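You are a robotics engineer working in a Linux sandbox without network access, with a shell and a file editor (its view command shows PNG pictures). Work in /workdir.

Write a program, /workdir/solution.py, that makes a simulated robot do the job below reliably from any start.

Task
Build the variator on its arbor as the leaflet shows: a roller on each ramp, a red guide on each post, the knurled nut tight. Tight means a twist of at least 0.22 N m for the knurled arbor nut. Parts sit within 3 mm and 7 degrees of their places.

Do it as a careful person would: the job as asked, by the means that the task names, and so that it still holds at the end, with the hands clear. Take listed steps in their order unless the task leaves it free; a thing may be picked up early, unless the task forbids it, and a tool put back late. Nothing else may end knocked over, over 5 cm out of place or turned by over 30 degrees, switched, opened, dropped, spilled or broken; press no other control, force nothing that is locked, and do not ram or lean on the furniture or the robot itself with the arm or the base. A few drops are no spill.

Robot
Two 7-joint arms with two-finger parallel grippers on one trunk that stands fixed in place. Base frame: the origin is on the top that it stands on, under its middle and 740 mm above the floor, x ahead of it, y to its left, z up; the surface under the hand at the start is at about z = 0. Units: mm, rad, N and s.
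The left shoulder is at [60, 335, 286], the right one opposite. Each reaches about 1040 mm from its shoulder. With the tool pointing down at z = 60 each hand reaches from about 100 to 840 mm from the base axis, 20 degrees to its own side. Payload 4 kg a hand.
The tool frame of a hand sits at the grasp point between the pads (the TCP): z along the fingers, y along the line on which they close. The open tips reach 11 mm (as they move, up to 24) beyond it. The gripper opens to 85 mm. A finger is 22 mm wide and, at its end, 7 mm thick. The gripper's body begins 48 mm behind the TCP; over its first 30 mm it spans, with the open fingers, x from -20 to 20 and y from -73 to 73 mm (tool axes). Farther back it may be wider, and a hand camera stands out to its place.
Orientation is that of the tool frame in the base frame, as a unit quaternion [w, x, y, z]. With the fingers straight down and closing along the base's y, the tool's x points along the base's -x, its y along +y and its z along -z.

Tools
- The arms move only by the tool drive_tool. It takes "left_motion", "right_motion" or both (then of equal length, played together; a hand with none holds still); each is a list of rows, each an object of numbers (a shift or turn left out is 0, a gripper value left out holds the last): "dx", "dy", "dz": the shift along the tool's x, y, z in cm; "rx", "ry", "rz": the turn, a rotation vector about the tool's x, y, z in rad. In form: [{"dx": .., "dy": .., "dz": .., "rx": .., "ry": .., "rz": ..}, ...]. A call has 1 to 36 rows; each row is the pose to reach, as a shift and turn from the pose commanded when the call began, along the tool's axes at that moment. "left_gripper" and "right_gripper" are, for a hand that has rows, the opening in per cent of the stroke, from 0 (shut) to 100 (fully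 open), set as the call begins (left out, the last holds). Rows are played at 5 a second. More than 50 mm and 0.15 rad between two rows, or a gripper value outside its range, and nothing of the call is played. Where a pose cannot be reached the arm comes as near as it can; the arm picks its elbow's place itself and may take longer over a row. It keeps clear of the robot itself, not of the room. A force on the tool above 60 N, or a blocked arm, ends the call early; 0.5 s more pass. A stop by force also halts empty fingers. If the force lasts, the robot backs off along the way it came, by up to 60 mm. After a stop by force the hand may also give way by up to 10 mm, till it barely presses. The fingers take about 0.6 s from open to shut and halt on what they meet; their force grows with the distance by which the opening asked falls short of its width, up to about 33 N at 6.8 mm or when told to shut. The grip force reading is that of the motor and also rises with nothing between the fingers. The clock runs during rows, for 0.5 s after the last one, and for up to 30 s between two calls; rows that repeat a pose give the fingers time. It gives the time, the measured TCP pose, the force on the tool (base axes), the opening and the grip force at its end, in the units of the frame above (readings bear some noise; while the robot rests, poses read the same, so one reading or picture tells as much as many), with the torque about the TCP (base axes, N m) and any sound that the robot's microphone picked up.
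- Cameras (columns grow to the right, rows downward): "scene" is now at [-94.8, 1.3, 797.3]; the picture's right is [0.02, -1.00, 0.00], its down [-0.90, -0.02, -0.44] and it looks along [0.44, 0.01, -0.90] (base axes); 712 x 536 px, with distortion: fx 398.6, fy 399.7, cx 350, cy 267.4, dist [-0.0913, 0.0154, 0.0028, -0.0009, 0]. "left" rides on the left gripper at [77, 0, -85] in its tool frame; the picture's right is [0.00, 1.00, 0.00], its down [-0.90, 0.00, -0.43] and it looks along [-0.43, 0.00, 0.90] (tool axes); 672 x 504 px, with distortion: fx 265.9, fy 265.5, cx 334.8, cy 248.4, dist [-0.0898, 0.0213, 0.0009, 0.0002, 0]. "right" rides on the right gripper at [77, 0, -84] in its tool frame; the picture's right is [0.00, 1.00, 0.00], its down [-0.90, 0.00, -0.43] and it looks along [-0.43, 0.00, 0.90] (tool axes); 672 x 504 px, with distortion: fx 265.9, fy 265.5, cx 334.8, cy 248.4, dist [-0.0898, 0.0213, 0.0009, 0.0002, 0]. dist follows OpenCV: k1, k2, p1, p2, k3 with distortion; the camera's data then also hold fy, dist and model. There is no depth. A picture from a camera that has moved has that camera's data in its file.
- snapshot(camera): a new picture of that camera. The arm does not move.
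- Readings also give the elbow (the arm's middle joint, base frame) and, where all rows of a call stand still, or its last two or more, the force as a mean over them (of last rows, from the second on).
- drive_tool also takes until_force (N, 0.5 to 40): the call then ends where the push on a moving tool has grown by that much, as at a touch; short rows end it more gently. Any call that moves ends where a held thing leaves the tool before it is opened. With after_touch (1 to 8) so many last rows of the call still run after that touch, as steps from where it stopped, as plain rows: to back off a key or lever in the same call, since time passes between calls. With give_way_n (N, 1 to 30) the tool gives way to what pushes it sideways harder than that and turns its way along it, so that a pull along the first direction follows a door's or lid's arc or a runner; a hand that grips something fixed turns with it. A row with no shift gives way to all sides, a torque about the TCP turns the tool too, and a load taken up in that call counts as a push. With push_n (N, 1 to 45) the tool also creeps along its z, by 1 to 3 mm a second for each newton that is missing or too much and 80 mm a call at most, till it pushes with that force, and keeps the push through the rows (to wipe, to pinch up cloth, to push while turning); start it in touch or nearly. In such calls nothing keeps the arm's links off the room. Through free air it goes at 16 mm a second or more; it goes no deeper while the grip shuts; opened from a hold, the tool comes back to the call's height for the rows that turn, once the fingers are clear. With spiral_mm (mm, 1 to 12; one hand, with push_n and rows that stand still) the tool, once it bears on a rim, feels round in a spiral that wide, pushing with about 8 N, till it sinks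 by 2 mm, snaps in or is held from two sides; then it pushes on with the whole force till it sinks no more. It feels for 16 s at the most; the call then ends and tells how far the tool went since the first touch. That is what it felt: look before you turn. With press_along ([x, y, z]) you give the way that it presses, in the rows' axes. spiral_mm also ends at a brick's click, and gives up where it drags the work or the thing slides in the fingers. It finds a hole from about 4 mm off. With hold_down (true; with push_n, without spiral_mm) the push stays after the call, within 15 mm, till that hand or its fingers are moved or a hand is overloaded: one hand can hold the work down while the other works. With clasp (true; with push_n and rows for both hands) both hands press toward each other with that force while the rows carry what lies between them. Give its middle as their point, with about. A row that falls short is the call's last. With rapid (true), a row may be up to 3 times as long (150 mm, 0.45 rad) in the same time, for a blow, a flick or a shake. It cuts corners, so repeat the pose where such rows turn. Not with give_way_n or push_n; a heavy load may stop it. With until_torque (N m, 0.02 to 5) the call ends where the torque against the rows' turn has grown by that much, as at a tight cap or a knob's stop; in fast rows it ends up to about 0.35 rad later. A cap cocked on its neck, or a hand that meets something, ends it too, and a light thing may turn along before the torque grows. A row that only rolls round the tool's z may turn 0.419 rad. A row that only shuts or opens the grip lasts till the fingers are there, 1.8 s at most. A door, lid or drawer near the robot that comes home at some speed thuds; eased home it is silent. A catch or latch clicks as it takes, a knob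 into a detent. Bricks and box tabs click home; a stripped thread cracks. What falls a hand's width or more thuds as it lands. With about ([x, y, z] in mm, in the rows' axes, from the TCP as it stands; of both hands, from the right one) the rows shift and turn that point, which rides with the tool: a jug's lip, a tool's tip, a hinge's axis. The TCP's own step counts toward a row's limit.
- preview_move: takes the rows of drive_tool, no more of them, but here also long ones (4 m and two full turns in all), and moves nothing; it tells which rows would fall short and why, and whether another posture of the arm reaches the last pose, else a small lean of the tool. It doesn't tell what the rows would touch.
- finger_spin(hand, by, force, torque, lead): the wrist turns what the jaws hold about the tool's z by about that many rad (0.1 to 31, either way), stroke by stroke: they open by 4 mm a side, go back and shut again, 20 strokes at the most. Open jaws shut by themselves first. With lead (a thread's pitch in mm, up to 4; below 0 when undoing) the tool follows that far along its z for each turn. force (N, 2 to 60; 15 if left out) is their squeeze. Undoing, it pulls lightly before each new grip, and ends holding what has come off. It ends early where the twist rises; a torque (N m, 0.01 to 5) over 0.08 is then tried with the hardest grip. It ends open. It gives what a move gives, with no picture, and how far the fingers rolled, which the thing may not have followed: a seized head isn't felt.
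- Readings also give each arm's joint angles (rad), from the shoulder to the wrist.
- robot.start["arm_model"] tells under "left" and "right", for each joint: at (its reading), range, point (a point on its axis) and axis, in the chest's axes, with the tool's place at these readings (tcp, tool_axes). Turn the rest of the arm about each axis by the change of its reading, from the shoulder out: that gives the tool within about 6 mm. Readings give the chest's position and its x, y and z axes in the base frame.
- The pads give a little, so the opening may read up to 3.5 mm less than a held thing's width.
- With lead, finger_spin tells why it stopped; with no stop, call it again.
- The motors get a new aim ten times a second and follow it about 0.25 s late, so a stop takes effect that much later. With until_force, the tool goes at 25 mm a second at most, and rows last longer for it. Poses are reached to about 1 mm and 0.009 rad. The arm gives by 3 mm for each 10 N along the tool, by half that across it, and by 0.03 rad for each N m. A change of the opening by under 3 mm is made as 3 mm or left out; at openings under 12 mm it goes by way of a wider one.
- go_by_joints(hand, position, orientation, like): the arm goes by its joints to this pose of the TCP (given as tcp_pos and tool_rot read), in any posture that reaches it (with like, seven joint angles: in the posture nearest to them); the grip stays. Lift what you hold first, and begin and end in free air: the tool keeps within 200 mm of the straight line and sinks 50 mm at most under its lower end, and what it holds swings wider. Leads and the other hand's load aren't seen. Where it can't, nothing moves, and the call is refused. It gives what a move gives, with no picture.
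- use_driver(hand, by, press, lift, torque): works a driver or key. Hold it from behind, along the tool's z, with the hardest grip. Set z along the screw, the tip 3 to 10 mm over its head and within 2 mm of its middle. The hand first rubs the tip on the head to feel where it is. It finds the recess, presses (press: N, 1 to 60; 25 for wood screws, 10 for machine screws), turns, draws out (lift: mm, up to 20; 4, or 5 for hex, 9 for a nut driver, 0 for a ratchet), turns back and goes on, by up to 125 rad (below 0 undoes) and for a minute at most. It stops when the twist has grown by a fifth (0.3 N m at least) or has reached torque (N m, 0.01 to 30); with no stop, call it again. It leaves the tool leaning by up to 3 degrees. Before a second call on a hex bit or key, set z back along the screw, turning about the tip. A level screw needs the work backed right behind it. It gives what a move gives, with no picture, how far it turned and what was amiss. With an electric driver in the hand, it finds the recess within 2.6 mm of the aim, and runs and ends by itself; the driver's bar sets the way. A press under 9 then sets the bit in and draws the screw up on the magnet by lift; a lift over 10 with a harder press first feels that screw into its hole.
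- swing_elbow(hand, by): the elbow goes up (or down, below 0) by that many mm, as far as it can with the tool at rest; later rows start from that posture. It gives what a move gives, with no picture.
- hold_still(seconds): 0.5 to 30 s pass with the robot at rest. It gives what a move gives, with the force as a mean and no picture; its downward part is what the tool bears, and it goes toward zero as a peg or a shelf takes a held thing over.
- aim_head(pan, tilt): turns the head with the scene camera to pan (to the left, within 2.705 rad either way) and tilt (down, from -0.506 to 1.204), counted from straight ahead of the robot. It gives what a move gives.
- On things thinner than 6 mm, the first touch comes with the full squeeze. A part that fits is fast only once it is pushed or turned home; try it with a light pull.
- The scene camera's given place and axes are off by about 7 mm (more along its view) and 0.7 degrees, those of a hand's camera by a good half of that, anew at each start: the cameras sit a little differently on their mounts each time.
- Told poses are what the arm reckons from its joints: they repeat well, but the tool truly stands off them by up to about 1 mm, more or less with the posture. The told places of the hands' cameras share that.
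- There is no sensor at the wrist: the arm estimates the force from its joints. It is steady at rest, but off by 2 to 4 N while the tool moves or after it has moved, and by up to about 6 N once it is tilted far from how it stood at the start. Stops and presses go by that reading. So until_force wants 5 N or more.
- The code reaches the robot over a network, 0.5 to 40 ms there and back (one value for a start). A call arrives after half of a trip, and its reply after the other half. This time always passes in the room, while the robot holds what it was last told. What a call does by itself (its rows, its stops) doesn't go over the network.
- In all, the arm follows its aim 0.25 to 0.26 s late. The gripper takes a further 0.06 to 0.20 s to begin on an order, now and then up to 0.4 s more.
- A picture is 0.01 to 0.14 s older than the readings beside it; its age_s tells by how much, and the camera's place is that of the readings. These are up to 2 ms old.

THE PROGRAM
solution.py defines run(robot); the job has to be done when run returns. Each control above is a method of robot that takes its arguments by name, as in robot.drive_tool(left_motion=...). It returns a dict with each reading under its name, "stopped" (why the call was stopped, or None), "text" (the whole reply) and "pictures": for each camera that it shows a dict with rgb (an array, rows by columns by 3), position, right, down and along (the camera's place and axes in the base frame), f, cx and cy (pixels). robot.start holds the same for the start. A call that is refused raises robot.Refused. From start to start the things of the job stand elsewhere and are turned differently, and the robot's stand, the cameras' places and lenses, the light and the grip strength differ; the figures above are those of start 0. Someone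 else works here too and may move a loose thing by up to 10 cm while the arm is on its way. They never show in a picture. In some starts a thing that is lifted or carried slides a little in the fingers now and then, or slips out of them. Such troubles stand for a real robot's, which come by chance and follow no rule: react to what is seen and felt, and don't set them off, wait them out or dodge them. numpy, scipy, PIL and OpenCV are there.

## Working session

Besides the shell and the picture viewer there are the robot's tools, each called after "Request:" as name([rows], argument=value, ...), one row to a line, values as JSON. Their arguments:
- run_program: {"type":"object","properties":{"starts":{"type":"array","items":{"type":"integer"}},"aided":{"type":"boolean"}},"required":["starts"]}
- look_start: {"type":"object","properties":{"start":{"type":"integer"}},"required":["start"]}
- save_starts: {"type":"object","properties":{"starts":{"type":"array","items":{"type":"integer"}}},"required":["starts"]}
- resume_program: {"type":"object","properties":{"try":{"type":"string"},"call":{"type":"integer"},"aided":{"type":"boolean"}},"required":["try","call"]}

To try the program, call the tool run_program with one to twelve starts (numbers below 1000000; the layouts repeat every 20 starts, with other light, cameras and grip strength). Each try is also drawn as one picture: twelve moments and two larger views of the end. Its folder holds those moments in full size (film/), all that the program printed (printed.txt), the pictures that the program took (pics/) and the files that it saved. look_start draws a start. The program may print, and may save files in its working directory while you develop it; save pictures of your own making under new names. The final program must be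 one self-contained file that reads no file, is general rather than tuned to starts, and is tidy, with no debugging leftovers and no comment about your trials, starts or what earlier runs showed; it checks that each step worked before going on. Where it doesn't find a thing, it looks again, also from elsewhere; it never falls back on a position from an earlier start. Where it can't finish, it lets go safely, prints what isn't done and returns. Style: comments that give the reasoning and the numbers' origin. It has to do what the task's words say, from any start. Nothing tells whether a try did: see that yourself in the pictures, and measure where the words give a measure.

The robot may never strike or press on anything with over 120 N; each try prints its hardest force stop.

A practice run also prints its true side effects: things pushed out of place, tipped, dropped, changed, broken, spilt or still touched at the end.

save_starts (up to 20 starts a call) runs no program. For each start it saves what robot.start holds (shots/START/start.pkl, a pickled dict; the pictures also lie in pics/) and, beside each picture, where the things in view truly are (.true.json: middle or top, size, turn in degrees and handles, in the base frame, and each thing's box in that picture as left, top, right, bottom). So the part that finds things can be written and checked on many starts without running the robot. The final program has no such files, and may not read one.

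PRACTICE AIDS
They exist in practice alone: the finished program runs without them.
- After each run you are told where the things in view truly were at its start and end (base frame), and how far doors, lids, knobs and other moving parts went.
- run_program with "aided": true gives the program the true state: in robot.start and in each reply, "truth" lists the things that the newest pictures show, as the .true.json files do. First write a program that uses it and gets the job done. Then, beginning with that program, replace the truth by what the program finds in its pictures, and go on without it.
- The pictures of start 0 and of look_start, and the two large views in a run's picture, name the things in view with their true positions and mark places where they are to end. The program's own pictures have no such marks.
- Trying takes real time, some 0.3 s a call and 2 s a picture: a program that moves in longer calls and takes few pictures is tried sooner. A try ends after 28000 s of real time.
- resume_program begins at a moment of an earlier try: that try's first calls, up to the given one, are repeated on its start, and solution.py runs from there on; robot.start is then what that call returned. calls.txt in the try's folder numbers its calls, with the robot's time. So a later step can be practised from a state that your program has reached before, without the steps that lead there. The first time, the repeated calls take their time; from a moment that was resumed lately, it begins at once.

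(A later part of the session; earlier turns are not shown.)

Request:
run_program(starts=[1,3,6], aided=true)

```text
start 1: the program ran to its end; ended at 534 s after 476 calls; force stops 0; side effects: none; picture: runs/015_start1/film.png
truly, at the start (base frame, mm): brass spacer middle [265.0, 230.0, 23.0], turned -90.0 degrees; drive boss middle [192.0, 7.0, 17.0], turned -36.0 degrees; variator pulley middle [395.0, 280.0, 33.0], turned -90.0 degrees; roller weight middle [255.0, -40.0, 21.0], turned -90.0 degrees; roller weight middle [255.0, -95.0, 21.0], turned -90.0 degrees; roller weight middle [255.0, -150.0, 21.0], turned -90.0 degrees; roller weight middle [310.0, -40.0, 21.0], turned -90.0 degrees; roller weight middle [310.0, -95.0, 21.0], turned -90.0 degrees; roller weight middle [310.0, -150.0, 21.0], turned -90.0 degrees; ramp plate middle [415.0, -80.0, 26.0], turned -90.0 degrees; slide guide middle [164.0, -210.0, 9.0], turned 81.0 degrees; slide guide middle [380.0, -185.0, 21.0], turned -80.0 degrees; slide guide middle [329.0, -244.0, 21.0], turned 124.0 degrees; arbor washer middle [435.0, -185.0, 22.0], turned -90.0 degrees; knurled arbor nut middle [165.0, 311.0, 8.0], turned 173.0 degrees; variator leaflet middle [614.0, 101.0, 133.0], turned -89.0 degrees
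truly, at the end (base frame, mm): brass spacer middle [360.0, 90.0, 55.0], turned -93.0 degrees; drive boss middle [359.0, 89.0, 74.0], turned -45.0 degrees; variator pulley middle [359.0, 89.0, 78.0], turned -89.0 degrees; roller weight middle [255.0, -40.0, 21.0], turned -90.0 degrees; roller weight middle [360.0, 64.0, 77.0], turned -89.0 degrees; roller weight middle [337.0, 77.0, 77.0], turned -151.0 degrees; roller weight middle [522.0, -198.0, 9.0], turned 23.0 degrees; roller weight middle [337.0, 102.0, 77.0], turned 151.0 degrees; ramp plate middle [415.0, -80.0, 26.0], turned -90.0 degrees; slide guide middle [164.0, -210.0, 9.0], turned 81.0 degrees; slide guide middle [380.0, -185.0, 21.0], turned -80.0 degrees; slide guide middle [329.0, -244.0, 21.0], turned 124.0 degrees; arbor washer middle [435.0, -185.0, 22.0], turned -90.0 degrees; knurled arbor nut middle [165.0, 311.0, 8.0], turned 173.0 degrees; variator leaflet middle [614.0, 101.0, 133.0], turned -89.0 degrees; variator arbor middle [360.0, 90.0, 63.0], turned -90.0 degrees
 ~~~~^^^^^^^
  File "solution.py", line 1640, in run
    job.fit_part(part)
    ~~~~~~~~~~~~^^^^^^
  File "solution.py", line 1629, in fit_part
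    raise RuntimeError("gave up")
RuntimeError: gave up

calls 476 real 583 s cpu 105 s

start 3: the program ran to its end; ended at 428 s after 371 calls; force stops 0; side effects: none; picture: runs/015_start3/film.png
truly, at the start (base frame, mm): brass spacer middle [265.0, 230.0, 23.0], turned -90.0 degrees; drive boss middle [238.0, 180.0, 29.0], turned 121.0 degrees; variator pulley middle [356.0, 227.0, 33.0], turned -90.0 degrees; roller weight middle [255.0, -40.0, 21.0], turned -90.0 degrees; roller weight middle [255.0, -95.0, 21.0], turned -90.0 degrees; roller weight middle [255.0, -150.0, 21.0], turned -90.0 degrees; roller weight middle [310.0, -40.0, 21.0], turned -90.0 degrees; roller weight middle [310.0, -95.0, 21.0], turned -90.0 degrees; roller weight middle [310.0, -150.0, 21.0], turned -90.0 degrees; ramp plate middle [415.0, -80.0, 26.0], turned -90.0 degrees; slide guide middle [185.0, 103.0, 9.0], turned 47.0 degrees; slide guide middle [453.0, -226.0, 21.0], turned -85.0 degrees; slide guide middle [472.0, -274.0, 9.0], turned 5.0 degrees; arbor washer middle [435.0, -185.0, 22.0], turned -90.0 degrees; knurled arbor nut middle [286.0, 417.0, 20.0], turned 100.0 degrees; variator leaflet middle [610.0, 133.0, 133.0], turned -89.0 degrees
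truly, at the end (base frame, mm): brass spacer middle [360.0, 90.0, 55.0], turned -94.0 degrees; drive boss middle [359.0, 89.0, 74.0], turned 112.0 degrees; variator pulley middle [359.0, 89.0, 78.0], turned -86.0 degrees; roller weight middle [255.0, -40.0, 21.0], turned -90.0 degrees; roller weight middle [255.0, -95.0, 21.0], turned -90.0 degrees; roller weight middle [255.0, -150.0, 21.0], turned -90.0 degrees; roller weight middle [361.0, 64.0, 77.0], turned -86.0 degrees; roller weight middle [337.0, 76.0, 80.0], turned -146.0 degrees; roller weight middle [336.0, 100.0, 77.0], turned 154.0 degrees; ramp plate middle [415.0, -80.0, 26.0], turned -90.0 degrees; slide guide middle [185.0, 103.0, 9.0], turned 47.0 degrees; slide guide middle [453.0, -226.0, 21.0], turned -85.0 degrees; slide guide middle [472.0, -274.0, 9.0], turned 5.0 degrees; arbor washer middle [435.0, -185.0, 22.0], turned -90.0 degrees; knurled arbor nut middle [286.0, 417.0, 20.0], turned 100.0 degrees; variator arbor middle [360.0, 90.0, 63.0], turned -90.0 degrees
 ~~~~^^^^^^^
  File "solution.py", line 1640, in run
    job.fit_part(part)
    ~~~~~~~~~~~~^^^^^^
  File "solution.py", line 1629, in fit_part
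    raise RuntimeError("gave up")
RuntimeError: gave up

calls 371 real 520 s cpu 130 s

start 6: the program ran to its end; ended at 396 s after 376 calls; force stops 0; side effects: none; picture: runs/015_start6/film.png
truly, at the start (base frame, mm): brass spacer middle [265.0, 230.0, 23.0], turned -90.0 degrees; drive boss middle [271.0, 38.0, 29.0], turned -147.0 degrees; variator pulley middle [395.0, 280.0, 33.0], turned -90.0 degrees; roller weight middle [255.0, -40.0, 21.0], turned -90.0 degrees; roller weight middle [255.0, -95.0, 21.0], turned -90.0 degrees; roller weight middle [255.0, -150.0, 21.0], turned -90.0 degrees; roller weight middle [310.0, -40.0, 21.0], turned -90.0 degrees; roller weight middle [310.0, -95.0, 21.0], turned -90.0 degrees; roller weight middle [310.0, -150.0, 21.0], turned -90.0 degrees; ramp plate middle [415.0, -80.0, 26.0], turned -90.0 degrees; slide guide middle [223.0, -272.0, 9.0], turned 111.0 degrees; slide guide middle [337.0, -183.0, 21.0], turned -56.0 degrees; slide guide middle [382.0, -279.0, 9.0], turned -177.0 degrees; arbor washer middle [435.0, -185.0, 22.0], turned -90.0 degrees; knurled arbor nut middle [243.0, 390.0, 20.0], turned -109.0 degrees; variator leaflet middle [600.0, 90.0, 133.0], turned -90.0 degrees
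truly, at the end (base frame, mm): brass spacer middle [360.0, 90.0, 55.0], turned -110.0 degrees; drive boss middle [360.0, 90.0, 74.0], turned -149.0 degrees; variator pulley middle [360.0, 91.0, 78.0], turned -86.0 degrees; roller weight middle [255.0, -40.0, 21.0], turned -90.0 degrees; roller weight middle [382.0, 108.0, 80.0], turned -91.0 degrees; roller weight middle [340.0, 76.0, 77.0], turned -145.0 degrees; roller weight middle [310.0, -40.0, 21.0], turned -90.0 degrees; roller weight middle [310.0, -95.0, 21.0], turned -90.0 degrees; roller weight middle [362.0, 66.0, 77.0], turned -85.0 degrees; ramp plate middle [415.0, -80.0, 26.0], turned -90.0 degrees; slide guide middle [223.0, -272.0, 9.0], turned 111.0 degrees; slide guide middle [337.0, -183.0, 21.0], turned -56.0 degrees; slide guide middle [382.0, -279.0, 9.0], turned -177.0 degrees; arbor washer middle [435.0, -185.0, 22.0], turned -90.0 degrees; knurled arbor nut middle [243.0, 390.0, 20.0], turned -109.0 degrees; variator arbor middle [360.0, 90.0, 63.0], turned -90.0 degrees
 ~~~~^^^^^^^
  File "solution.py", line 1640, in run
    job.fit_part(part)
    ~~~~~~~~~~~~^^^^^^
  File "solution.py", line 1629, in fit_part
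    raise RuntimeError("gave up")
RuntimeError: gave up

calls 376 real 473 s cpu 112 s
```

```bash
cd /workdir && wc -l src/*.py dev/*.py && ls runs | tail -30 && cat runs/015_start1/log.txt | cut -c1-260 | head -150
```

```text
   185 src/10_geometry.py
   129 src/20_shapes.py
    93 src/25_kinds.py
   200 src/30_vision.py
   158 src/40_arm.py
   201 src/50_bench.py
   240 src/60_finding.py
   191 src/70_planning.py
   245 src/80_job.py
    65 dev/ba.py
    27 dev/base.py
    51 dev/cam.py
    24 dev/col.py
    47 dev/dims.py
    67 dev/dims2.py
    10 dev/ed.py
    19 dev/fing.py
     8 dev/fix.py
    20 dev/kin.py
    76 dev/lib.py
    39 dev/p_job.py
    28 dev/p_survey.py
    28 dev/rec.py
    10 dev/swiv.py
  2161 total
002_start0
003_start0
004_start0
004_start1
005_start9
006_start9
007_start2
007_start9
008_start2
009_start15
009_start24
009_start29
009_start30
009_start31
009_start32
009_start37
010_start0
011_start0
012_start0
013_start0
014_start0
015_start1
015_start3
015_start6
[27 34s] right fix [ 0.34 -1.33  2.98] [ 0.25 -0.38  0.17] arbor [359.97  90.3    0.35] 0.12671357077254256
[68 73s] left fix [2.49 1.21 2.05] [-0.2  -0.45 -0.09] arbor [359.89  90.28  -0.4 ] -0.1143384581709295
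[83 88s] CHECKPOINT 0 missing [] cpu 61
[92 124s] FOUND spacer [264.72 230.23  22.25] tilt 0 yaw 107.9 m 0.71 true-est [ 0.28 -0.23  0.75] tilt 0 yaw -90.0
[92 124s]   plan right cost 1.9 span 36 seat rise 1.5 lean 0.00 [-0.   -0.   19.62]
[98 136s]   hover [ 0.04 -0.21  0.2 ] score 0.67
[101 140s]   grip [-0.07  0.48 -0.07] width 36.0 36 [1.3 1.2 0.7]
[103 143s]      held true-est [ 0.25  0.57 -0.45] tilt 0 yaw -90.0 est tilt 0
[106 146s]   load 0.53 [-0.31  0.07 -0.01] [-0.07 -1.04 -0.  ] w 36.0
[106 146s]      held true-est [ 0.15 -0.21  0.65] tilt 0 yaw -93.0 est tilt 0
[106 146s]   stack [0.12 0.05 0.49]
[106 146s]   put seat [360.01  90.33  56.09] rise 1.5 lean 0.01
[108 151s]   down False [-0.02 -0.44 -0.34] [-0.2  0.1  2.9]
[120 162s] FOUND spacer [360.06  90.74  55.98] tilt 0 yaw 2.5 m 0.84 true-est [-0.06 -0.74 -0.98] tilt 0 yaw -93.0
[120 162s]   seat off [0.05 0.41 1.39] angle 0.0
[120 162s] CHECKPOINT 1 missing [] cpu 63
[129 167s] FOUND drive boss [192.53   7.4   16.13] tilt 0 yaw 172.9 m 0.56 true-est [-0.53 -0.4   0.87] tilt 0 yaw -36.0
[129 167s]   plan right cost 0.4 span 24 seat rise 0.0 lean 0.00 [ 0.   -0.   22.13]
[132 171s]   hover [-0.41 -0.62 -0.12] score 0.53
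[135 176s]   grip [ 0.58 -0.48 -0.24] width 23.5 24 [1.6 1.  0.7]
[137 178s]      held true-est [ 0.11  0.52 -0.29] tilt 0 yaw -35.0 est tilt 0
[140 180s]   load 0.47 [-0.5  -0.32 -0.01] [ 0.29 -0.37  0.01] w 23.5
[140 180s]      held true-est [-0.02 -0.4   0.01] tilt 0 yaw -44.0 est tilt 0
[140 180s]   stack [-0.5  -0.01  0.22]
[140 180s]   put seat [359.51  90.32  73.81] rise 0.0 lean 0.00
[142 185s]   down False [-0.53 -0.16 -0.59] [ 0.9 -2.8  1.9]
[154 195s] FOUND drive boss [360.05  90.69  74.82] tilt 0 yaw -24.7 m 0.72 true-est [-0.05  0.31 -0.82] tilt 0 yaw -43.0
[154 195s]   seat off [0.54 0.37 1.01] angle 0.0
[154 195s] CHECKPOINT 2 missing [] cpu 66
[163 201s] FOUND pulley [394.68 280.25  12.86] tilt 0 yaw 0.1 m 0.84 true-est [ 0.32 -0.25  0.14] tilt 0 yaw -90.0
[163 201s]   plan right cost 0.7 span 31 seat rise 0.0 lean 0.00 [-0.   -0.   44.02]
[166 206s]   hover [0.3  0.45 0.95] score 0.81
[169 210s]   grip [0.62 0.4  0.07] width 31.9 31 [-1.6  1.   0.2]
[171 213s]      held true-est [-0.49  0.29  1.11] tilt 0 yaw -90.0 est tilt 0
[174 215s]   load 0.69 [ 0.11 -0.07 -0.25] [0.19 0.75 0.47] w 31.9
[174 215s]      held true-est [-0.27 -0.28  0.91] tilt 0 yaw -90.0 est tilt 0
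[174 215s]   stack [0.33 0.23 0.09]
[174 215s]   put seat [359.84  90.55  57.4 ] rise 0.0 lean 0.01
[176 221s]   down False [0.36 0.42 1.57] [0.8 1.4 3.6]
[178 238s]   spiral [0.76 0.02 0.97] [-1.3  0.4  4.1]
[190 247s] FOUND pulley [360.27  89.86  58.36] tilt 0 yaw -1.9 m 0.82 true-est [-0.27  0.14 -0.36] tilt 0 yaw -92.0
[190 247s]   seat off [ 0.43 -0.69  0.96] angle 1.8
[190 247s] CHECKPOINT 3 missing [] cpu 71
[199 255s] FOUND roller [ 255.44 -149.95   20.68] tilt 90 yaw -1.6 m 0.63 true-est [-0.44 -0.05  0.32] tilt 90 yaw -90.0
[199 255s]   plan right cost 3.1 span 14 seat rise 5.25 lean 0.26 [-4.   -0.   27.98]
[202 259s]   hover [-0.39 -0.95  0.06] score 0.63
[205 263s]   grip [-0.18 -0.21 -0.34] width 13.9 14 [0.9 0.2 0.7]
[207 265s]      held true-est [ 1.13 -0.3  -0.59] tilt 90 yaw -90.0 est tilt 90
[210 268s]   load 0.14 [-0.39  0.   -0.1 ] [ 0.    0.   -0.03] w 13.9
[210 268s]      held true-est [ 0.69  0.53 -0.31] tilt 90 yaw -92.0 est tilt 90
[210 268s]   stack [ 0.35 -0.9   0.57]
[210 268s]   pulley [-0.01  0.02  0.1 ] -1.9 -> -1.9 deg 0.76
[210 268s]   put seat [359.29  63.18  83.61] rise 5.25 lean 0.00
[212 272s]   down False [ 0.16  0.26 -0.62] [0.6 0.4 0.4]
[224 280s]   pulley [ 0.35 -0.25  0.3 ] -1.9 -> -0.2 deg 0.81
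[224 280s] FOUND roller [361.09  64.4   78.52] tilt 90 yaw 178.6 m 0.52 true-est [-0.09 -0.4  -1.52] tilt 90 yaw -90.0
[224 280s]   seat off [ 0.66  0.18 -0.14] angle 1.2
[224 280s] CHECKPOINT 4 missing [] cpu 75
[233 287s] FOUND roller [310.17 -40.16  20.76] tilt 90 yaw 1.4 m 0.64 true-est [-0.17  0.16  0.24] tilt 90 yaw -90.0
[233 287s]   plan right cost 2.5 span 14 seat rise 5.25 lean 0.00 [-4.    0.   27.98]
[236 289s]   hover [-0.01 -0.69  0.  ] score 0.61
[239 293s]   grip [ 0.17  0.05 -0.54] width 13.9 14 [ 0.2 -0.7 -1.7]
[241 296s]      held true-est [ 0.65 -0.74 -0.75] tilt 89 yaw -88.0 est tilt 90
[244 299s]   load 0.14 [-0.42 -0.   -0.13] [-0.01 -0.    0.06] w 13.9
[244 299s]      held true-est [ 1.49 -0.08 -0.62] tilt 89 yaw -150.0 est tilt 90
[244 299s]   stack [-0.13  0.05 -0.03]
[244 299s]   pulley [-0.   -0.   -0.01] -0.2 -> -0.2 deg 0.80
[244 299s]   put seat [337.41  76.29  83.88] rise 5.25 lean 0.01
[246 303s]   down False [ 0.1  -0.14 -0.76] [-0.2  0.6  0.4]
[258 311s]   pulley [-0.34  0.23 -0.14] -0.2 -> -1.2 deg 0.83
[258 311s] FOUND roller [338.06  77.66  78.39] tilt 90 yaw -62.4 m 0.53 true-est [-0.06  0.34 -1.39] tilt 90 yaw -153.0
[258 311s]   seat off [ 0.08  0.12 -0.11] angle 1.2
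[258 311s] CHECKPOINT 5 missing [] cpu 79
[267 318s] FOUND roller [ 311.04 -149.67   22.5 ] tilt 90 yaw -0.5 m 0.62 true-est [-1.04 -0.33 -1.5 ] tilt 90 yaw -90.0
[267 318s]   plan right cost 3.0 span 14 seat rise 5.25 lean 0.00 [-4.    0.   27.98]
[270 323s]   hover [-0.73 -0.04 -0.11] score 0.61
[273 327s]   grip [-0.08  0.11  0.03] width 13.9 14 [ 0.  -0.4  0.4]
[275 329s]      held true-est [-0.58 -0.44  1.59] tilt 90 yaw -90.0 est tilt 90
[278 334s]   load 0.13 [-0.22 -0.   -0.03] [-0.    0.    0.02] w 13.9
[278 334s]      held true-est [0.41 0.16 0.9 ] tilt 90 yaw 149.0 est tilt 90
[278 334s]   stack [0.03 0.34 0.19]
[278 334s]   pulley [ 0.   -0.    0.04] -1.2 -> -1.2 deg 0.83
[278 334s]   put seat [337.42 103.76  83.97] rise 5.25 lean 0.00
[280 338s]   down False [-0.51 -0.23 -1.24] [0.3 0.1 1.2]
[292 347s]   pulley [-1.1  -0.55 -0.05] -1.2 -> 0.9 deg 0.85
[292 347s] FOUND roller [337.46 101.96  78.58] tilt 90 yaw 62.5 m 0.53 true-est [-0.46  0.04 -1.58] tilt 90 yaw 151.0
[292 347s]   seat off [ 0.47  0.22 -0.1 ] angle 1.6
[292 347s] CHECKPOINT 6 missing [] cpu 82
[301 353s] FOUND roller [255.1  -94.71  20.72] tilt 90 yaw -1.9 m 0.58 true-est [-0.1  -0.29  0.28] tilt 90 yaw -90.0
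[301 353s]   plan right cost 3.0 span 14 seat rise 5.25 lean 0.26 [ 4.    0.   27.98]
[304 357s]   hover [-0.26 -0.95  0.09] score 0.59
[307 362s]   grip [0.1  0.18 0.13] width 13.9 14 [ 0.1  0.1 -0.3]
[309 364s]      held true-est [ 1.14 -0.54 -0.81] tilt 90 yaw -91.0 est tilt 90
[312 367s]   load 0.45 [0.5  0.18 0.06] [ 0.02 -0.    0.24] w 13.9
[312 367s]      held true-est [ 2.41  0.52 -0.78] tilt 90 yaw -149.0 est tilt 90
[312 367s]   stack [0.69 0.29 0.43]
[312 367s]   pulley [0.04 0.03 0.09] 0.9 -> 0.4 deg 0.80
[312 367s]   put seat [382.59 103.22  84.44] rise 5.25 lean 0.00
[314 371s]   down False [-0.3   0.47 -1.17] [1.  0.2 1.5]
[326 380s]   pulley [-0.66 -0.36 -0.35] 0.4 -> 0.9 deg 0.80
[326 380s] FOUND roller [380.79 101.67  78.69] tilt 90 yaw 120.2 m 0.59 true-est [ 0.21 -0.67 -1.69] tilt 90 yaw -149.0
[326 380s]   seat off [ 0.09 -0.72 -0.14] angle 0.7
[326 380s] CHECKPOINT 7 missing [] cpu 86
[335 388s] FOUND roller [310.41 -94.82  20.67] tilt 90 yaw -2.0 m 0.61 true-est [-0.41 -0.18  0.33] tilt 90 yaw -90.0
[335 388s]   plan right cost 6.1 span 14 stage rise 0.0 lean 0.00 [-0.   -0.   27.98]
[338 393s]   hover [-0.08 -0.48 -0.05] score 0.59
[341 397s]   grip [-0.43  0.4  -0.1 ] width 13.9 14 [0.4 0.7 0.2]
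[343 400s]      held true-est [ 0.3  -0.2  -0.98] tilt 90 yaw -91.0 est tilt 90
[346 404s]   load 0.10 [-0.77 -0.   -0.23] [-0.   -0.    0.03] w 13.9
[346 404s]      held true-est [ 0.72 -0.11 -1.08] tilt 90 yaw -157.0 est tilt 90
[346 404s]   put stage [ 522.  -198.     8.6] rise 0.0 lean 0.00
[348 407s]   down False [ 0.25 -0.03 -0.76] [-0.2  0.1  1.9]
[360 415s] FOUND roller [ 522.94 -197.67    8.79] tilt 90 yaw 113.9 m 0.67 true-est [ 0.06 -0.33  0.21] tilt 90 yaw -158.0
[360 415s]   plan right cost 25.9 span 14 stage rise 0.0 lean 0.00 [ 0.    0.   27.98]
[363 418s]   hover [-0.42 -0.13  0.03] score 0.64
[366 422s]   grip [-0.12 -0.    0.2 ] width 13.9 14 [ 0.5 -0.8  1.6]
[368 424s]      held true-est [ 0.99  0.78 -0.58] tilt 90 yaw -158.0 est tilt 90
[371 426s]   load 0.08 [-0.26 -0.   -0.05] [-0.    0.    0.02] w 13.9
[371 426s]      held true-est [1.22 0.64 0.01] tilt 90 yaw -158.0 est tilt 90
[371 426s]   put stage [ 522.  -198.     8.6] rise 0.0 lean 0.00
[373 429s]   down False [ 0.2  -0.48 -0.73] [0.  0.  3.6]
[385 437s] FOUND roller [ 523.   -197.82    8.78] tilt 90 yaw 114.7 m 0.65 true-est [ 0.   -0.18  0.22] tilt 90 yaw -157.0
[385 437s]   plan right cost 25.9 span 18 stage rise 0.0 lean 0.00 [ 0.    0.   20.39]
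[388 442s]   hover [-0.2   1.23 -0.08] score 0.61
[391 447s]   grip [ 0.1   0.49 -0.3 ] width 18.0 18 [-1.  -0.2 -0.5]
[393 449s]      held true-est [ 1.75  0.72 -0.2 ] tilt 90 yaw -157.0 est tilt 90
[396 453s]   load 0.48 [-0.56  0.08 -0.15] [-0.    1.05 -0.28] w 18.0
[396 453s]      held true-est [ 1.74  0.06 -0.09] tilt 90 yaw -68.0 est tilt 90
[396 453s]   put stage [ 522.  -198.     8.6] rise 0.0 lean 0.01
[398 456s]   down False [ 0.05  0.31 -0.64] [-0.5  0.   2.3]
[410 464s] FOUND roller [ 523.9  -195.4     8.75] tilt 90 yaw -155.7 m 0.67 true-est [0.1  0.4  0.25] tilt 90 yaw -68.0
[410 464s]   plan right cost 25.9 span 14 stage rise 0.0 lean 0.00 [-0.    0.   27.98]
[413 470s]   hover [-0.31  1.    0.1 ] score 0.55
[416 475s]   grip [ 0.11 -0.2  -0.43] width 13.9 14 [-0.2  1.   1.3]
[418 477s]      held true-est [0.91 0.62 0.15] tilt 90 yaw -68.0 est tilt 90
[421 481s]   load 0.09 [-0.13  0.   -0.04] [ 0.01 -0.   -0.06] w 13.9
[421 481s]      held true-est [ 1.23 -0.05  0.15] tilt 90 yaw 22.0 est tilt 90
[421 481s]   put stage [ 522.  -198.     8.6] rise 0.0 lean 0.00
[423 484s]   down False [ 0.24  0.19 -0.41] [0.  0.1 1. ]
[435 492s] FOUND roller [ 522.78 -197.32    8.73] tilt 90 yaw 113.9 m 0.67 true-est [ 0.22 -0.68  0.27] tilt 90 yaw 23.0
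[435 492s]   plan right cost 25.9 span 14 stage rise 0.0 lean 0.00 [-0.    0.   27.98]
[438 497s]   hover [-0.76 -0.34  0.11] score 0.63
[441 502s]   grip [-0.42 -0.13 -0.03] width 13.9 14 [-0.8  1.1  1.2]
[443 504s]      held true-est [ 0.81 -0.13 -0.16] tilt 91 yaw 23.0 est tilt 90
[446 506s]   load 0.19 [-0.11 -0.02 -0.01] [-0.    0.   -0.03] w 13.9
[446 506s]      held true-est [ 1.31 -0.15 -0.46] tilt 91 yaw 23.0 est tilt 90
[446 506s]   put stage [ 522.  -198.     8.6] rise 0.0 lean 0.00
[448 508s]   down False [ 0.04  0.42 -0.35] [-0.9  1.7  2.5]
[460 516s] FOUND roller [ 522.81 -197.05   10.52] tilt 90 yaw 112.9 m 0.68 true-est [ 0.19  0.05 -1.52] tilt 90 yaw 22.0
[460 516s]   plan right cost 25.9 span 14 stage rise 0.0 lean 0.00 [ 0.    0.   27.98]
```

```bash
cd /workdir && cat src/10_geometry.py src/20_shapes.py src/25_kinds.py
```

```text
from functools import cached_property, lru_cache
from itertools import product

import cv2
import numpy as np
from scipy.linalg import eigvalsh
from scipy.ndimage import maximum_filter
from scipy.optimize import least_squares
from scipy.spatial.transform import Rotation

PI = np.pi
UP = np.array([0.0, 0.0, 1.0])


# ---------------------------------------------------------------- poses
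# A pose is a 4 x 4 matrix; lengths are in mm and angles in rad.

def pose(position=(0, 0, 0), turn=(0, 0, 0)):
    """Pose from a position and a rotation vector or rotation matrix."""
    T = np.eye(4)
    turn = np.asarray(turn, float)
    T[:3, :3] = cv2.Rodrigues(turn)[0] if turn.ndim == 1 else turn
    T[:3, 3] = position
    return T


def shift(x=0.0, y=0.0, z=0.0):
    return pose((x, y, z))


def spin(x=0.0, y=0.0, z=0.0):
    return pose(turn=(x, y, z))


def apply(T, points):
    return np.asarray(points, float) @ T[:3, :3].T + T[:3, 3]


def inverse(T):
    return pose(-T[:3, :3].T @ T[:3, 3], T[:3, :3].T)


def rotvec(R):
    return Rotation.from_matrix(R[:3, :3]).as_rotvec()


def unit(v):
    v = np.asarray(v, float)
    return v / np.maximum(np.linalg.norm(v, axis=-1, keepdims=True), 1e-9)


def wrap(angle, period=2 * PI):
    return (angle + period / 2) % period - period / 2


def heading(v):
    return np.arctan2(v[1], v[0])


def slant(axis):
    """Angle between a unit vector and the vertical."""
    return np.arccos(np.clip(axis[..., 2], -1, 1))


def apart(A, B):
    """Level distance between two poses."""
    return np.linalg.norm(A[:2, 3] - B[:2, 3])


def grid(*axes):
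    return np.stack(np.meshgrid(*axes, indexing="ij"), -1).reshape(-1, len(axes))


def steps(reach, step):
    """Values from -reach to reach that include 0."""
    n = int(round(reach / step))
    return np.arange(-n, n + 1) * step


# ---------------------------------------------------------------- shapes

class Shape:
    """A thing's model: solids that hide what is behind them, and edges that show in pictures."""

    def __init__(self, spacing=1.5):
        self.spacing = spacing              # between the samples along an edge
        self.points = np.zeros((0, 3))      # samples of the sharp edges
        self.tangents = np.zeros((0, 3))
        self.walls = []                     # round walls: their outline depends on the view
        self.tubes = []
        self.boxes = []

    def _edge(self, points, tangents):
        self.points = np.vstack([self.points, points])
        self.tangents = np.vstack([self.tangents, np.broadcast_to(tangents, points.shape)])
        return self

    def line(self, a, b, frame=np.eye(4)):
        a, b = apply(frame, a), apply(frame, b)
        n = max(1, int(np.linalg.norm(b - a) / self.spacing))
        return self._edge(a + np.outer((np.arange(n) + 1) / (n + 1), b - a), unit(b - a))

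    def outline(self, corners, frame=np.eye(4), closed=True):
        for a, b in zip(corners, corners[1:] + corners[:1] * closed):
            self.line(a, b, frame)
        return self

    def circle(self, radius, z, start=0.0, end=2 * PI, frame=np.eye(4)):
        n = max(8, int((end - start) * radius / self.spacing))
        a = start + (end - start) * (np.arange(n) + 0.5) / n
        points = np.c_[radius * np.cos(a), radius * np.sin(a), np.full(n, z)]
        tangents = np.c_[-np.sin(a), np.cos(a), np.zeros(n)]
        return self._edge(apply(frame, points), tangents @ frame[:3, :3].T)

    def wall(self, radius, low, high):
        self.walls.append((radius, np.arange(low + self.spacing / 2, high, self.spacing)))
        return self

    def tube(self, inner, outer, low, high):
        self.tubes.append((inner, outer, low, high))
        return self

    def box(self, low, high, frame=np.eye(4)):
        self.boxes.append((np.array(low, float), np.array(high, float), inverse(frame)))
        return self

    def edges(self, eye):
        """Edge samples and their directions for a camera at eye (own axes)."""
        points, tangents = [self.points], [self.tangents]
        for radius, z in self.walls:
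            out = np.hypot(eye[0], eye[1])
            if out > 1.5 * radius:
                for a in heading(eye) + np.array([-1, 1]) * np.arccos(radius / out):
                    points.append(grid([radius * np.cos(a)], [radius * np.sin(a)], z))
                    tangents.append(np.tile(UP, (len(z), 1)))
        return np.vstack(points), np.vstack(tangents)

    def hides(self, points, eye, grow):
        """Which points lie behind the solids, grown by grow, for a camera at eye (own axes)."""
        def behind(low, high, into=np.eye(4)):
            p = apply(into, points)
            ray = apply(into, eye) - p + 1e-9
            a, b = (low - grow - p) / ray, (high + grow - p) / ray
            return np.maximum(np.minimum(a, b).max(1), 0) < np.minimum(np.maximum(a, b).min(1), 1)

        hidden = np.zeros(len(points), bool)
        if not behind(*self.bounds).any():
            return hidden
        for box in self.boxes:
            hidden |= behind(*box)
        ray = eye - points + 1e-9
        nearest = -(points[:, :2] * ray[:, :2]).sum(1) / (ray[:, :2] ** 2).sum(1)
        for inner, outer, low, high in self.tubes:
            a, b = (low - grow - points[:, 2]) / ray[:, 2], (high + grow - points[:, 2]) / ray[:, 2]
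            a, b = np.clip(np.minimum(a, b), 0, 1), np.clip(np.maximum(a, b), 0, 1)
            at_a, at_b, least = (np.hypot(*(points[:, :2] + t[:, None] * ray[:, :2]).T)
                                 for t in (a, b, np.clip(nearest, a, b)))
            hidden |= (b > a) & (least < outer + grow) & (np.maximum(at_a, at_b) > inner - grow)
        return hidden

    def gap(self, points):
        """Distance of each point (own axes) from the solids; below 0 inside them."""
        beyond = [np.maximum(low - p, p - high)
                  for low, high, into in self.boxes for p in [apply(into, points)]]
        r, z = np.hypot(points[:, 0], points[:, 1]), points[:, 2]
        beyond += [np.c_[np.maximum((inner or -outer) - r, r - outer), np.maximum(low - z, z - high)]
                   for inner, outer, low, high in self.tubes]
        return np.min([np.linalg.norm(np.maximum(b, 0), axis=1) + np.minimum(b.max(1), 0)
                       for b in beyond], axis=0)

    def bulk(self, step):
        """Points all through the solids, for tests of clearance."""
        def span(a, b):
            return np.linspace(a, b, max(2, int(np.ceil((b - a) / step)) + 1))
        cloud = [apply(inverse(into), grid(*map(span, low, high))) for low, high, into in self.boxes]
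        for inner, outer, low, high in self.tubes:
            r, a, z = grid(span(inner, outer), span(0, 2 * PI * outer) / outer, span(low, high)).T
            cloud.append(np.c_[r * np.cos(a), r * np.sin(a), z])
        return np.vstack(cloud)

    @cached_property
    def bounds(self):
        corners = [apply(inverse(into), grid(*zip(low, high))) for low, high, into in self.boxes]
        corners += [[(-outer, -outer, low), (outer, outer, high)] for _, outer, low, high in self.tubes]
        return np.vstack(corners).min(0), np.vstack(corners).max(0)


# ---------------------------------------------------------------- the kit
# Sizes were measured on the parts. They are the kit's own; where things stand is always looked up.

THIRDS = [spin(z=PI + k * 2 * PI / 3) for k in range(3)]    # posts and notches, x pointing outward
SIXTHS = [spin(z=PI / 6 + k * PI / 3) for k in range(6)]    # roller pockets, likewise
BOARD_TOP = 12.0


def ring(inner, outer, height, bevel=0.0):
    """A ring about z with its middle at the origin; its outer edges may be bevelled."""
    top = height / 2
    shape = Shape(1.0).tube(inner, outer, bevel - top, top - bevel).wall(outer, bevel - top, top - bevel)
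    if bevel:
        shape.tube(inner, outer - bevel, -top, top).circle(outer, top - bevel).circle(outer, bevel - top)
    for z in (-top, top):
        shape.circle(inner, z).circle(outer - bevel, z)
    return shape


def pulley_shape():
    """Origin at its foot: hub, rim, flange, three posts and the walls of six roller pockets."""
    shape = Shape().tube(12.5, 15.5, 0, 28).tube(46.8, 49.5, 12, 28).tube(12.5, 53.6, 9.7, 11.7)
    shape.tube(15.5, 46.8, 11, 12).circle(12.5, 28).circle(46.8, 28).circle(49.5, 28).circle(53.6, 11.7)
    for pocket in SIXTHS:
        for y in (-7.6, 7.6):
            shape.line((17, y, 19.1), (40, y, 19.1), pocket)
        shape.box((21, 7.6, 12), (44, 12.1, 19.1), pocket).box((21, -12.1, 12), (44, -7.6, 19.1), pocket)
    for post in THIRDS:
        shape.box((37, -2.5, 19), (47.1, 2.5, 40), post)
        shape.outline([(37.5, -1.6, 41), (46.6, -1.6, 41), (46.6, 1.6, 41), (37.5, 1.6, 41)], post)
        for y in (-2.5, 2.5):
            shape.line((37, y, 39.6), (37, y, 20), post).line((47.1, y, 39.6), (47.1, y, 28), post)
    return shape


def plate_shape():
    """Origin at its foot: a hub on a disc with three notches."""
    shape = Shape().tube(7.9, 13, 0, 11.75).tube(7.9, 22, 0, 4.9).tube(7.9, 31.85, 0, 3.8)
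    shape.circle(7.9, 11.75).circle(13, 11.75)
    edge = np.arcsin(6.3 / 45.7)
    for notch in THIRDS:
        shape.circle(45.7, 3.45, edge, 2 * PI / 3 - edge, notch)
        shape.outline([(45.2, -6.3, 3.45), (31.85, -6.3, 3.8), (31.85, 6.3, 3.8), (45.2, 6.3, 3.45)],
                      notch, closed=False)
        for a in (0.36, 0.82, 1.28, 1.74):
            shape.box((25, -9.5, 0), (44.6, 9.5, 3.4), notch @ spin(z=a))
    return shape


def guide_shape():
    """Origin at its middle: a wide head above a narrow foot, with a slot that opens toward x."""
    shape = Shape(1.0).box((-6, -9, 0), (-2, 9, 8.5)).box((-6, -6, -8.5), (-2, 6, 8.5))
    shape.outline([(-6, -9, 8.5), (6, -9, 8.5), (6, -2.9, 8.5), (-2, -2.9, 8.5),
                   (-2, 2.9, 8.5), (6, 2.9, 8.5), (6, 9, 8.5), (-6, 9, 8.5)])
    shape.line((-6, -4, -8.5), (-6, 4, -8.5))
    for side in (-1, 1):
        slot, foot, head = side * 2.9, side * 6, side * 9
        shape.box((-6, min(slot, head), 0), (6, max(slot, head), 8.5))
        shape.box((-6, min(slot, foot), -8.5), (6, max(slot, foot), 8.5))
        shape.outline([(-6, head, 8.5), (-6, head, 0), (6, head, 0), (6, head, 8.5)], closed=False)
        shape.line((-6, side * 4.5, -8.5), (6, side * 4.5, -8.5))
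        for x in (-6, 6):
            shape.outline([(x, head, 0), (x, foot, 0), (x, foot, -7)], closed=False)
        for x in (-2, 6):
            shape.line((x, slot, 8.5), (x, slot, -7.5))
    return shape


def arbor_shape():
    """Origin on the table under its axis: base with four screws, collar, shaft and thread."""
    shape = Shape(2.0).box((-60, -65, BOARD_TOP), (60, 65, 28))
    shape.outline([(-60, -65, 28), (60, -65, 28), (60, 65, 28), (-60, 65, 28)])
    for x, y in grid([-50, 50], [-55, 55]):
        shape.circle(4.3, 28.3, frame=shift(x, y))
    shape.tube(0, 22, 28, 52).circle(22, 52).wall(22, 28, 52)
    shape.tube(0, 7.5, 52, 98.5).wall(7.5, 52, 98.5).tube(0, 6, 98.5, 113).wall(6, 100, 112)
    return shape


def board_shape():
    """The board that the arbor is cleated to, in the arbor's axes."""
    shape = Shape(6.0).box((-147, -350, 0), (129, 350, BOARD_TOP))
    return shape.outline([(x, y, BOARD_TOP) for x, y in ((-147, -350), (129, -350), (129, 350), (-147, 350))])


def leaflet_shape():
    """Origin on the table under the middle of its lower edge; it leans back by 30 degrees."""
    face = shift(z=0.5) @ spin(y=PI / 6)
    shape = Shape(6.0).box((0, -210, 0), (60, 210, 305), face)
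    return shape.outline([(0, -210, 0), (0, 210, 0), (0, 210, 305), (0, -210, 305)], face)


ARBOR, BOARD, LEAFLET = arbor_shape(), board_shape(), leaflet_shape()
CLEATS = Shape().box((-69, -31, 0), (69, 31, 21)).box((-31, -74, 0), (31, 74, 21))
TABLE = Shape().box((-2000, -2000, -100), (2000, 2000, 0))


# ---------------------------------------------------------------- the hand (tool axes)

CAMERA = np.array([77.0, 0.0, -85.0])


def fingertip(width):
    """How far the tips stand beyond the TCP: they swing on 57.5 mm links, 11 mm when open."""
    return np.sqrt(57.5 ** 2 - (width / 2 - 5.5) ** 2) - 33


@lru_cache(maxsize=None)
def fingers(width):
    """Pads, their backs, the links and the palm at a width in whole mm."""
    tip, y = fingertip(width), width / 2
    shape = Shape().box((-20, -40, -100), (20, 40, -48))
    for side in (np.eye(4), spin(z=PI)):
        shape.box((-11, y, tip - 37.5), (11, y + 7, tip), side)
        shape.box((-7.5, y + 7, tip - 37.5), (7.5, y + 12, tip - 6), side)
        shape.box((-20, y, -100), (20, min(73, y + 45), tip - 36), side)
    return shape


@lru_cache(maxsize=None)
def hand_points(width):
    """Points through the fingers (close together), the camera and the wrist."""
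    pads, rest = Shape(), Shape()
    for box in fingers(width).boxes:
        (pads if box[1][0] < 12 else rest).boxes.append(box)
    rest.box((38, -45, -118), (101, 45, -82)).box((38, -45, -190), (80, 45, -165)).tube(38, 42, -350, -100)
    return np.vstack([pads.bulk(4.0), rest.bulk(18.0)])


# ---------------------------------------------------------------- kinds of parts

OUTWARD = spin(x=PI)        # a tool with its fingers down and its camera toward x
UPRIGHT, ON_EDGE = np.eye(4), spin(y=PI / 2)


def yaws(count, period=2 * PI):
    return [spin(z=period * k / count) for k in range(count)]


def tilts(*rings):
    """Turns that tip z by each (angle, number of directions)."""
    return [T @ spin(y=angle) for angle, count in rings for T in yaws(count)]


def grips(width, height, frames, lean, depths, offsets=(0,)):
    """Ways to hold a part: (tool pose in its axes, width, cost).

    The pads close along a frame's y on a point of the part's axis at this height. The tool leans
    about y by up to lean, the tips pass the point by a depth, and the pads may sit to one side."""
    return [(shift(z=height) @ frame @ spin(y=tip) @ OUTWARD @ shift(offset, 0, depth - fingertip(width)),
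             width, 0.5 * depths.index(depth) + 0.08 * abs(offset) + 0.2 * abs(wrap(tip, PI / 2)))
            for frame, tip, depth, offset in product(frames, steps(lean, PI / 12), depths, offsets)]


class Kind:
    """What is common to all parts of one sort."""

    def __init__(self, name, shape, holds, rests=(UPRIGHT,), askew=(), twins=(), colour=None, count=1, drop=0.0):
        self.name, self.shape, self.colour, self.count = name, shape, colour, count
        self.holds = holds
        self.drop = drop        # how far above its seat it may be let go, where the fingers reach no lower
        self.rests = rests      # the ways it lies on a level top; the first is the way it is fitted
        self.round = not shape.boxes
        # Turns of a part that leans on something, and turns that leave it looking the same.
        self.askew = askew or tilts((0.35, 6), (0.7, 12), (1.1, 16), (PI / 2, 24))
        self.twins = np.array(twins or [flip @ T for flip in (UPRIGHT, spin(y=PI)) for T in yaws(24)])
        self.cloud = shape.bulk(4.0)
        self.radius = np.hypot(*self.cloud[:, :2].T).max()
        self.middle = np.mean(shape.bounds, axis=0) * UP

    def lying(self, turn, point):
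        """Its pose when it is turned so and rests on a level top at point."""
        return pose(point) @ shift(z=-apply(turn, self.cloud)[:, 2].min()) @ turn

    def turns(self, thorough):
        """Turns to try on pictures; they lie 15 degrees apart about the vertical."""
        if self.round:
            return [UPRIGHT] + self.askew if thorough else [UPRIGHT] + tilts((PI / 2, 24))[:12] * (len(self.rests) > 1)
        about = yaws(24 // len(self.twins), 2 * PI / len(self.twins))
        return [T @ rest for rest in self.rests for T in about] + self.askew * thorough

    def tidy(self, T):
        """The same pose of a round part, written with its z upward and its y level."""
        if not self.round:
            return T
        axis = T[:3, 2] * (1 if T[2, 2] >= 0 else -1)
        return pose(T[:3, 3]) @ spin(z=heading(axis)) @ spin(y=slant(axis))


ACROSS, BY_ENDS, BY_HUB = [UPRIGHT], [spin(x=PI / 2)], yaws(8, 2 * PI / 3)
SIDES, CORNERS = (0, -4, 4), (0, -4, 4, -8, 8)
LEANING_DISC = [lean @ T for lean in tilts((0.2, 6), (0.45, 10)) for T in yaws(10, 2 * PI / 3)]

SPACER = Kind("spacer", ring(7.8, 18, 5), grips(36, 0, ACROSS, 0.8, (3.5, 1.7, 0), CORNERS),
              colour="yellow", drop=6)
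BOSS = Kind("drive boss", ring(8, 12, 33, 0.8),
            grips(24, 3, ACROSS, PI / 2, (5, 2.5), CORNERS) + grips(33, 0, BY_ENDS, 0, (6, 3), SIDES),
            rests=(UPRIGHT, ON_EDGE))
PULLEY = Kind("pulley", pulley_shape(), grips(31, 24, BY_HUB, 0.5, (3.6, 1.0, -1.2)),
              askew=LEANING_DISC, twins=yaws(3))
# In the pulley the fingers have to stay above the hub, so a roller is taken by the top of its ends.
ROLLER = Kind("roller", ring(3, 9, 14),
              grips(14, 0, BY_ENDS, 0, (-3.5, 2), SIDES) + grips(18, 0, ACROSS, PI / 2, (4, 1.5), CORNERS),
              rests=(ON_EDGE, UPRIGHT), colour="yellow", count=6, drop=6)
PLATE = Kind("ramp plate", plate_shape(), grips(26, 9, BY_HUB, 0.3, (3.2, 0.4)),
             askew=LEANING_DISC, twins=yaws(3))
# A guide may lie on any of its six faces; on its side it may also tip onto its foot by 24 degrees.
GUIDE = Kind("guide", guide_shape(),
             grips(18, 4.25, yaws(2), PI, (3.2, 1), CORNERS)
             + grips(12, 0, [spin(z=PI / 2), spin(z=-PI / 2)], PI, (4, 1.5), CORNERS)
             + grips(17, 0, [spin(x=PI / 2), spin(x=-PI / 2)], PI, (4, 1.5), CORNERS),
             rests=(UPRIGHT, spin(y=PI / 2), spin(y=-PI / 2), spin(x=PI / 2), spin(x=-PI / 2),
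                    spin(x=1.15), spin(x=-1.15), spin(x=PI)),
             askew=[lean @ T for T in yaws(15)
                    for lean in tilts((0.4, 7), (0.8, 12), (1.2, 15), (1.6, 16), (2.0, 15), (2.4, 11), (2.8, 6))],
             twins=yaws(1), colour="red", count=3, drop=1.5)
WASHER = Kind("washer", ring(6.6, 15, 3), grips(30, 0, ACROSS, 0.8, (3, 0.8, -0.5), CORNERS), drop=4)
NUT = Kind("nut", ring(6.8, 17, 15, 1.7), grips(34, 0, ACROSS, PI / 2, (5.5, 2.5, 0), CORNERS),
           rests=(UPRIGHT, ON_EDGE))
ORDER = [SPACER, BOSS, PULLEY, ROLLER, PLATE, GUIDE, WASHER, NUT]       # as the leaflet lists them
```

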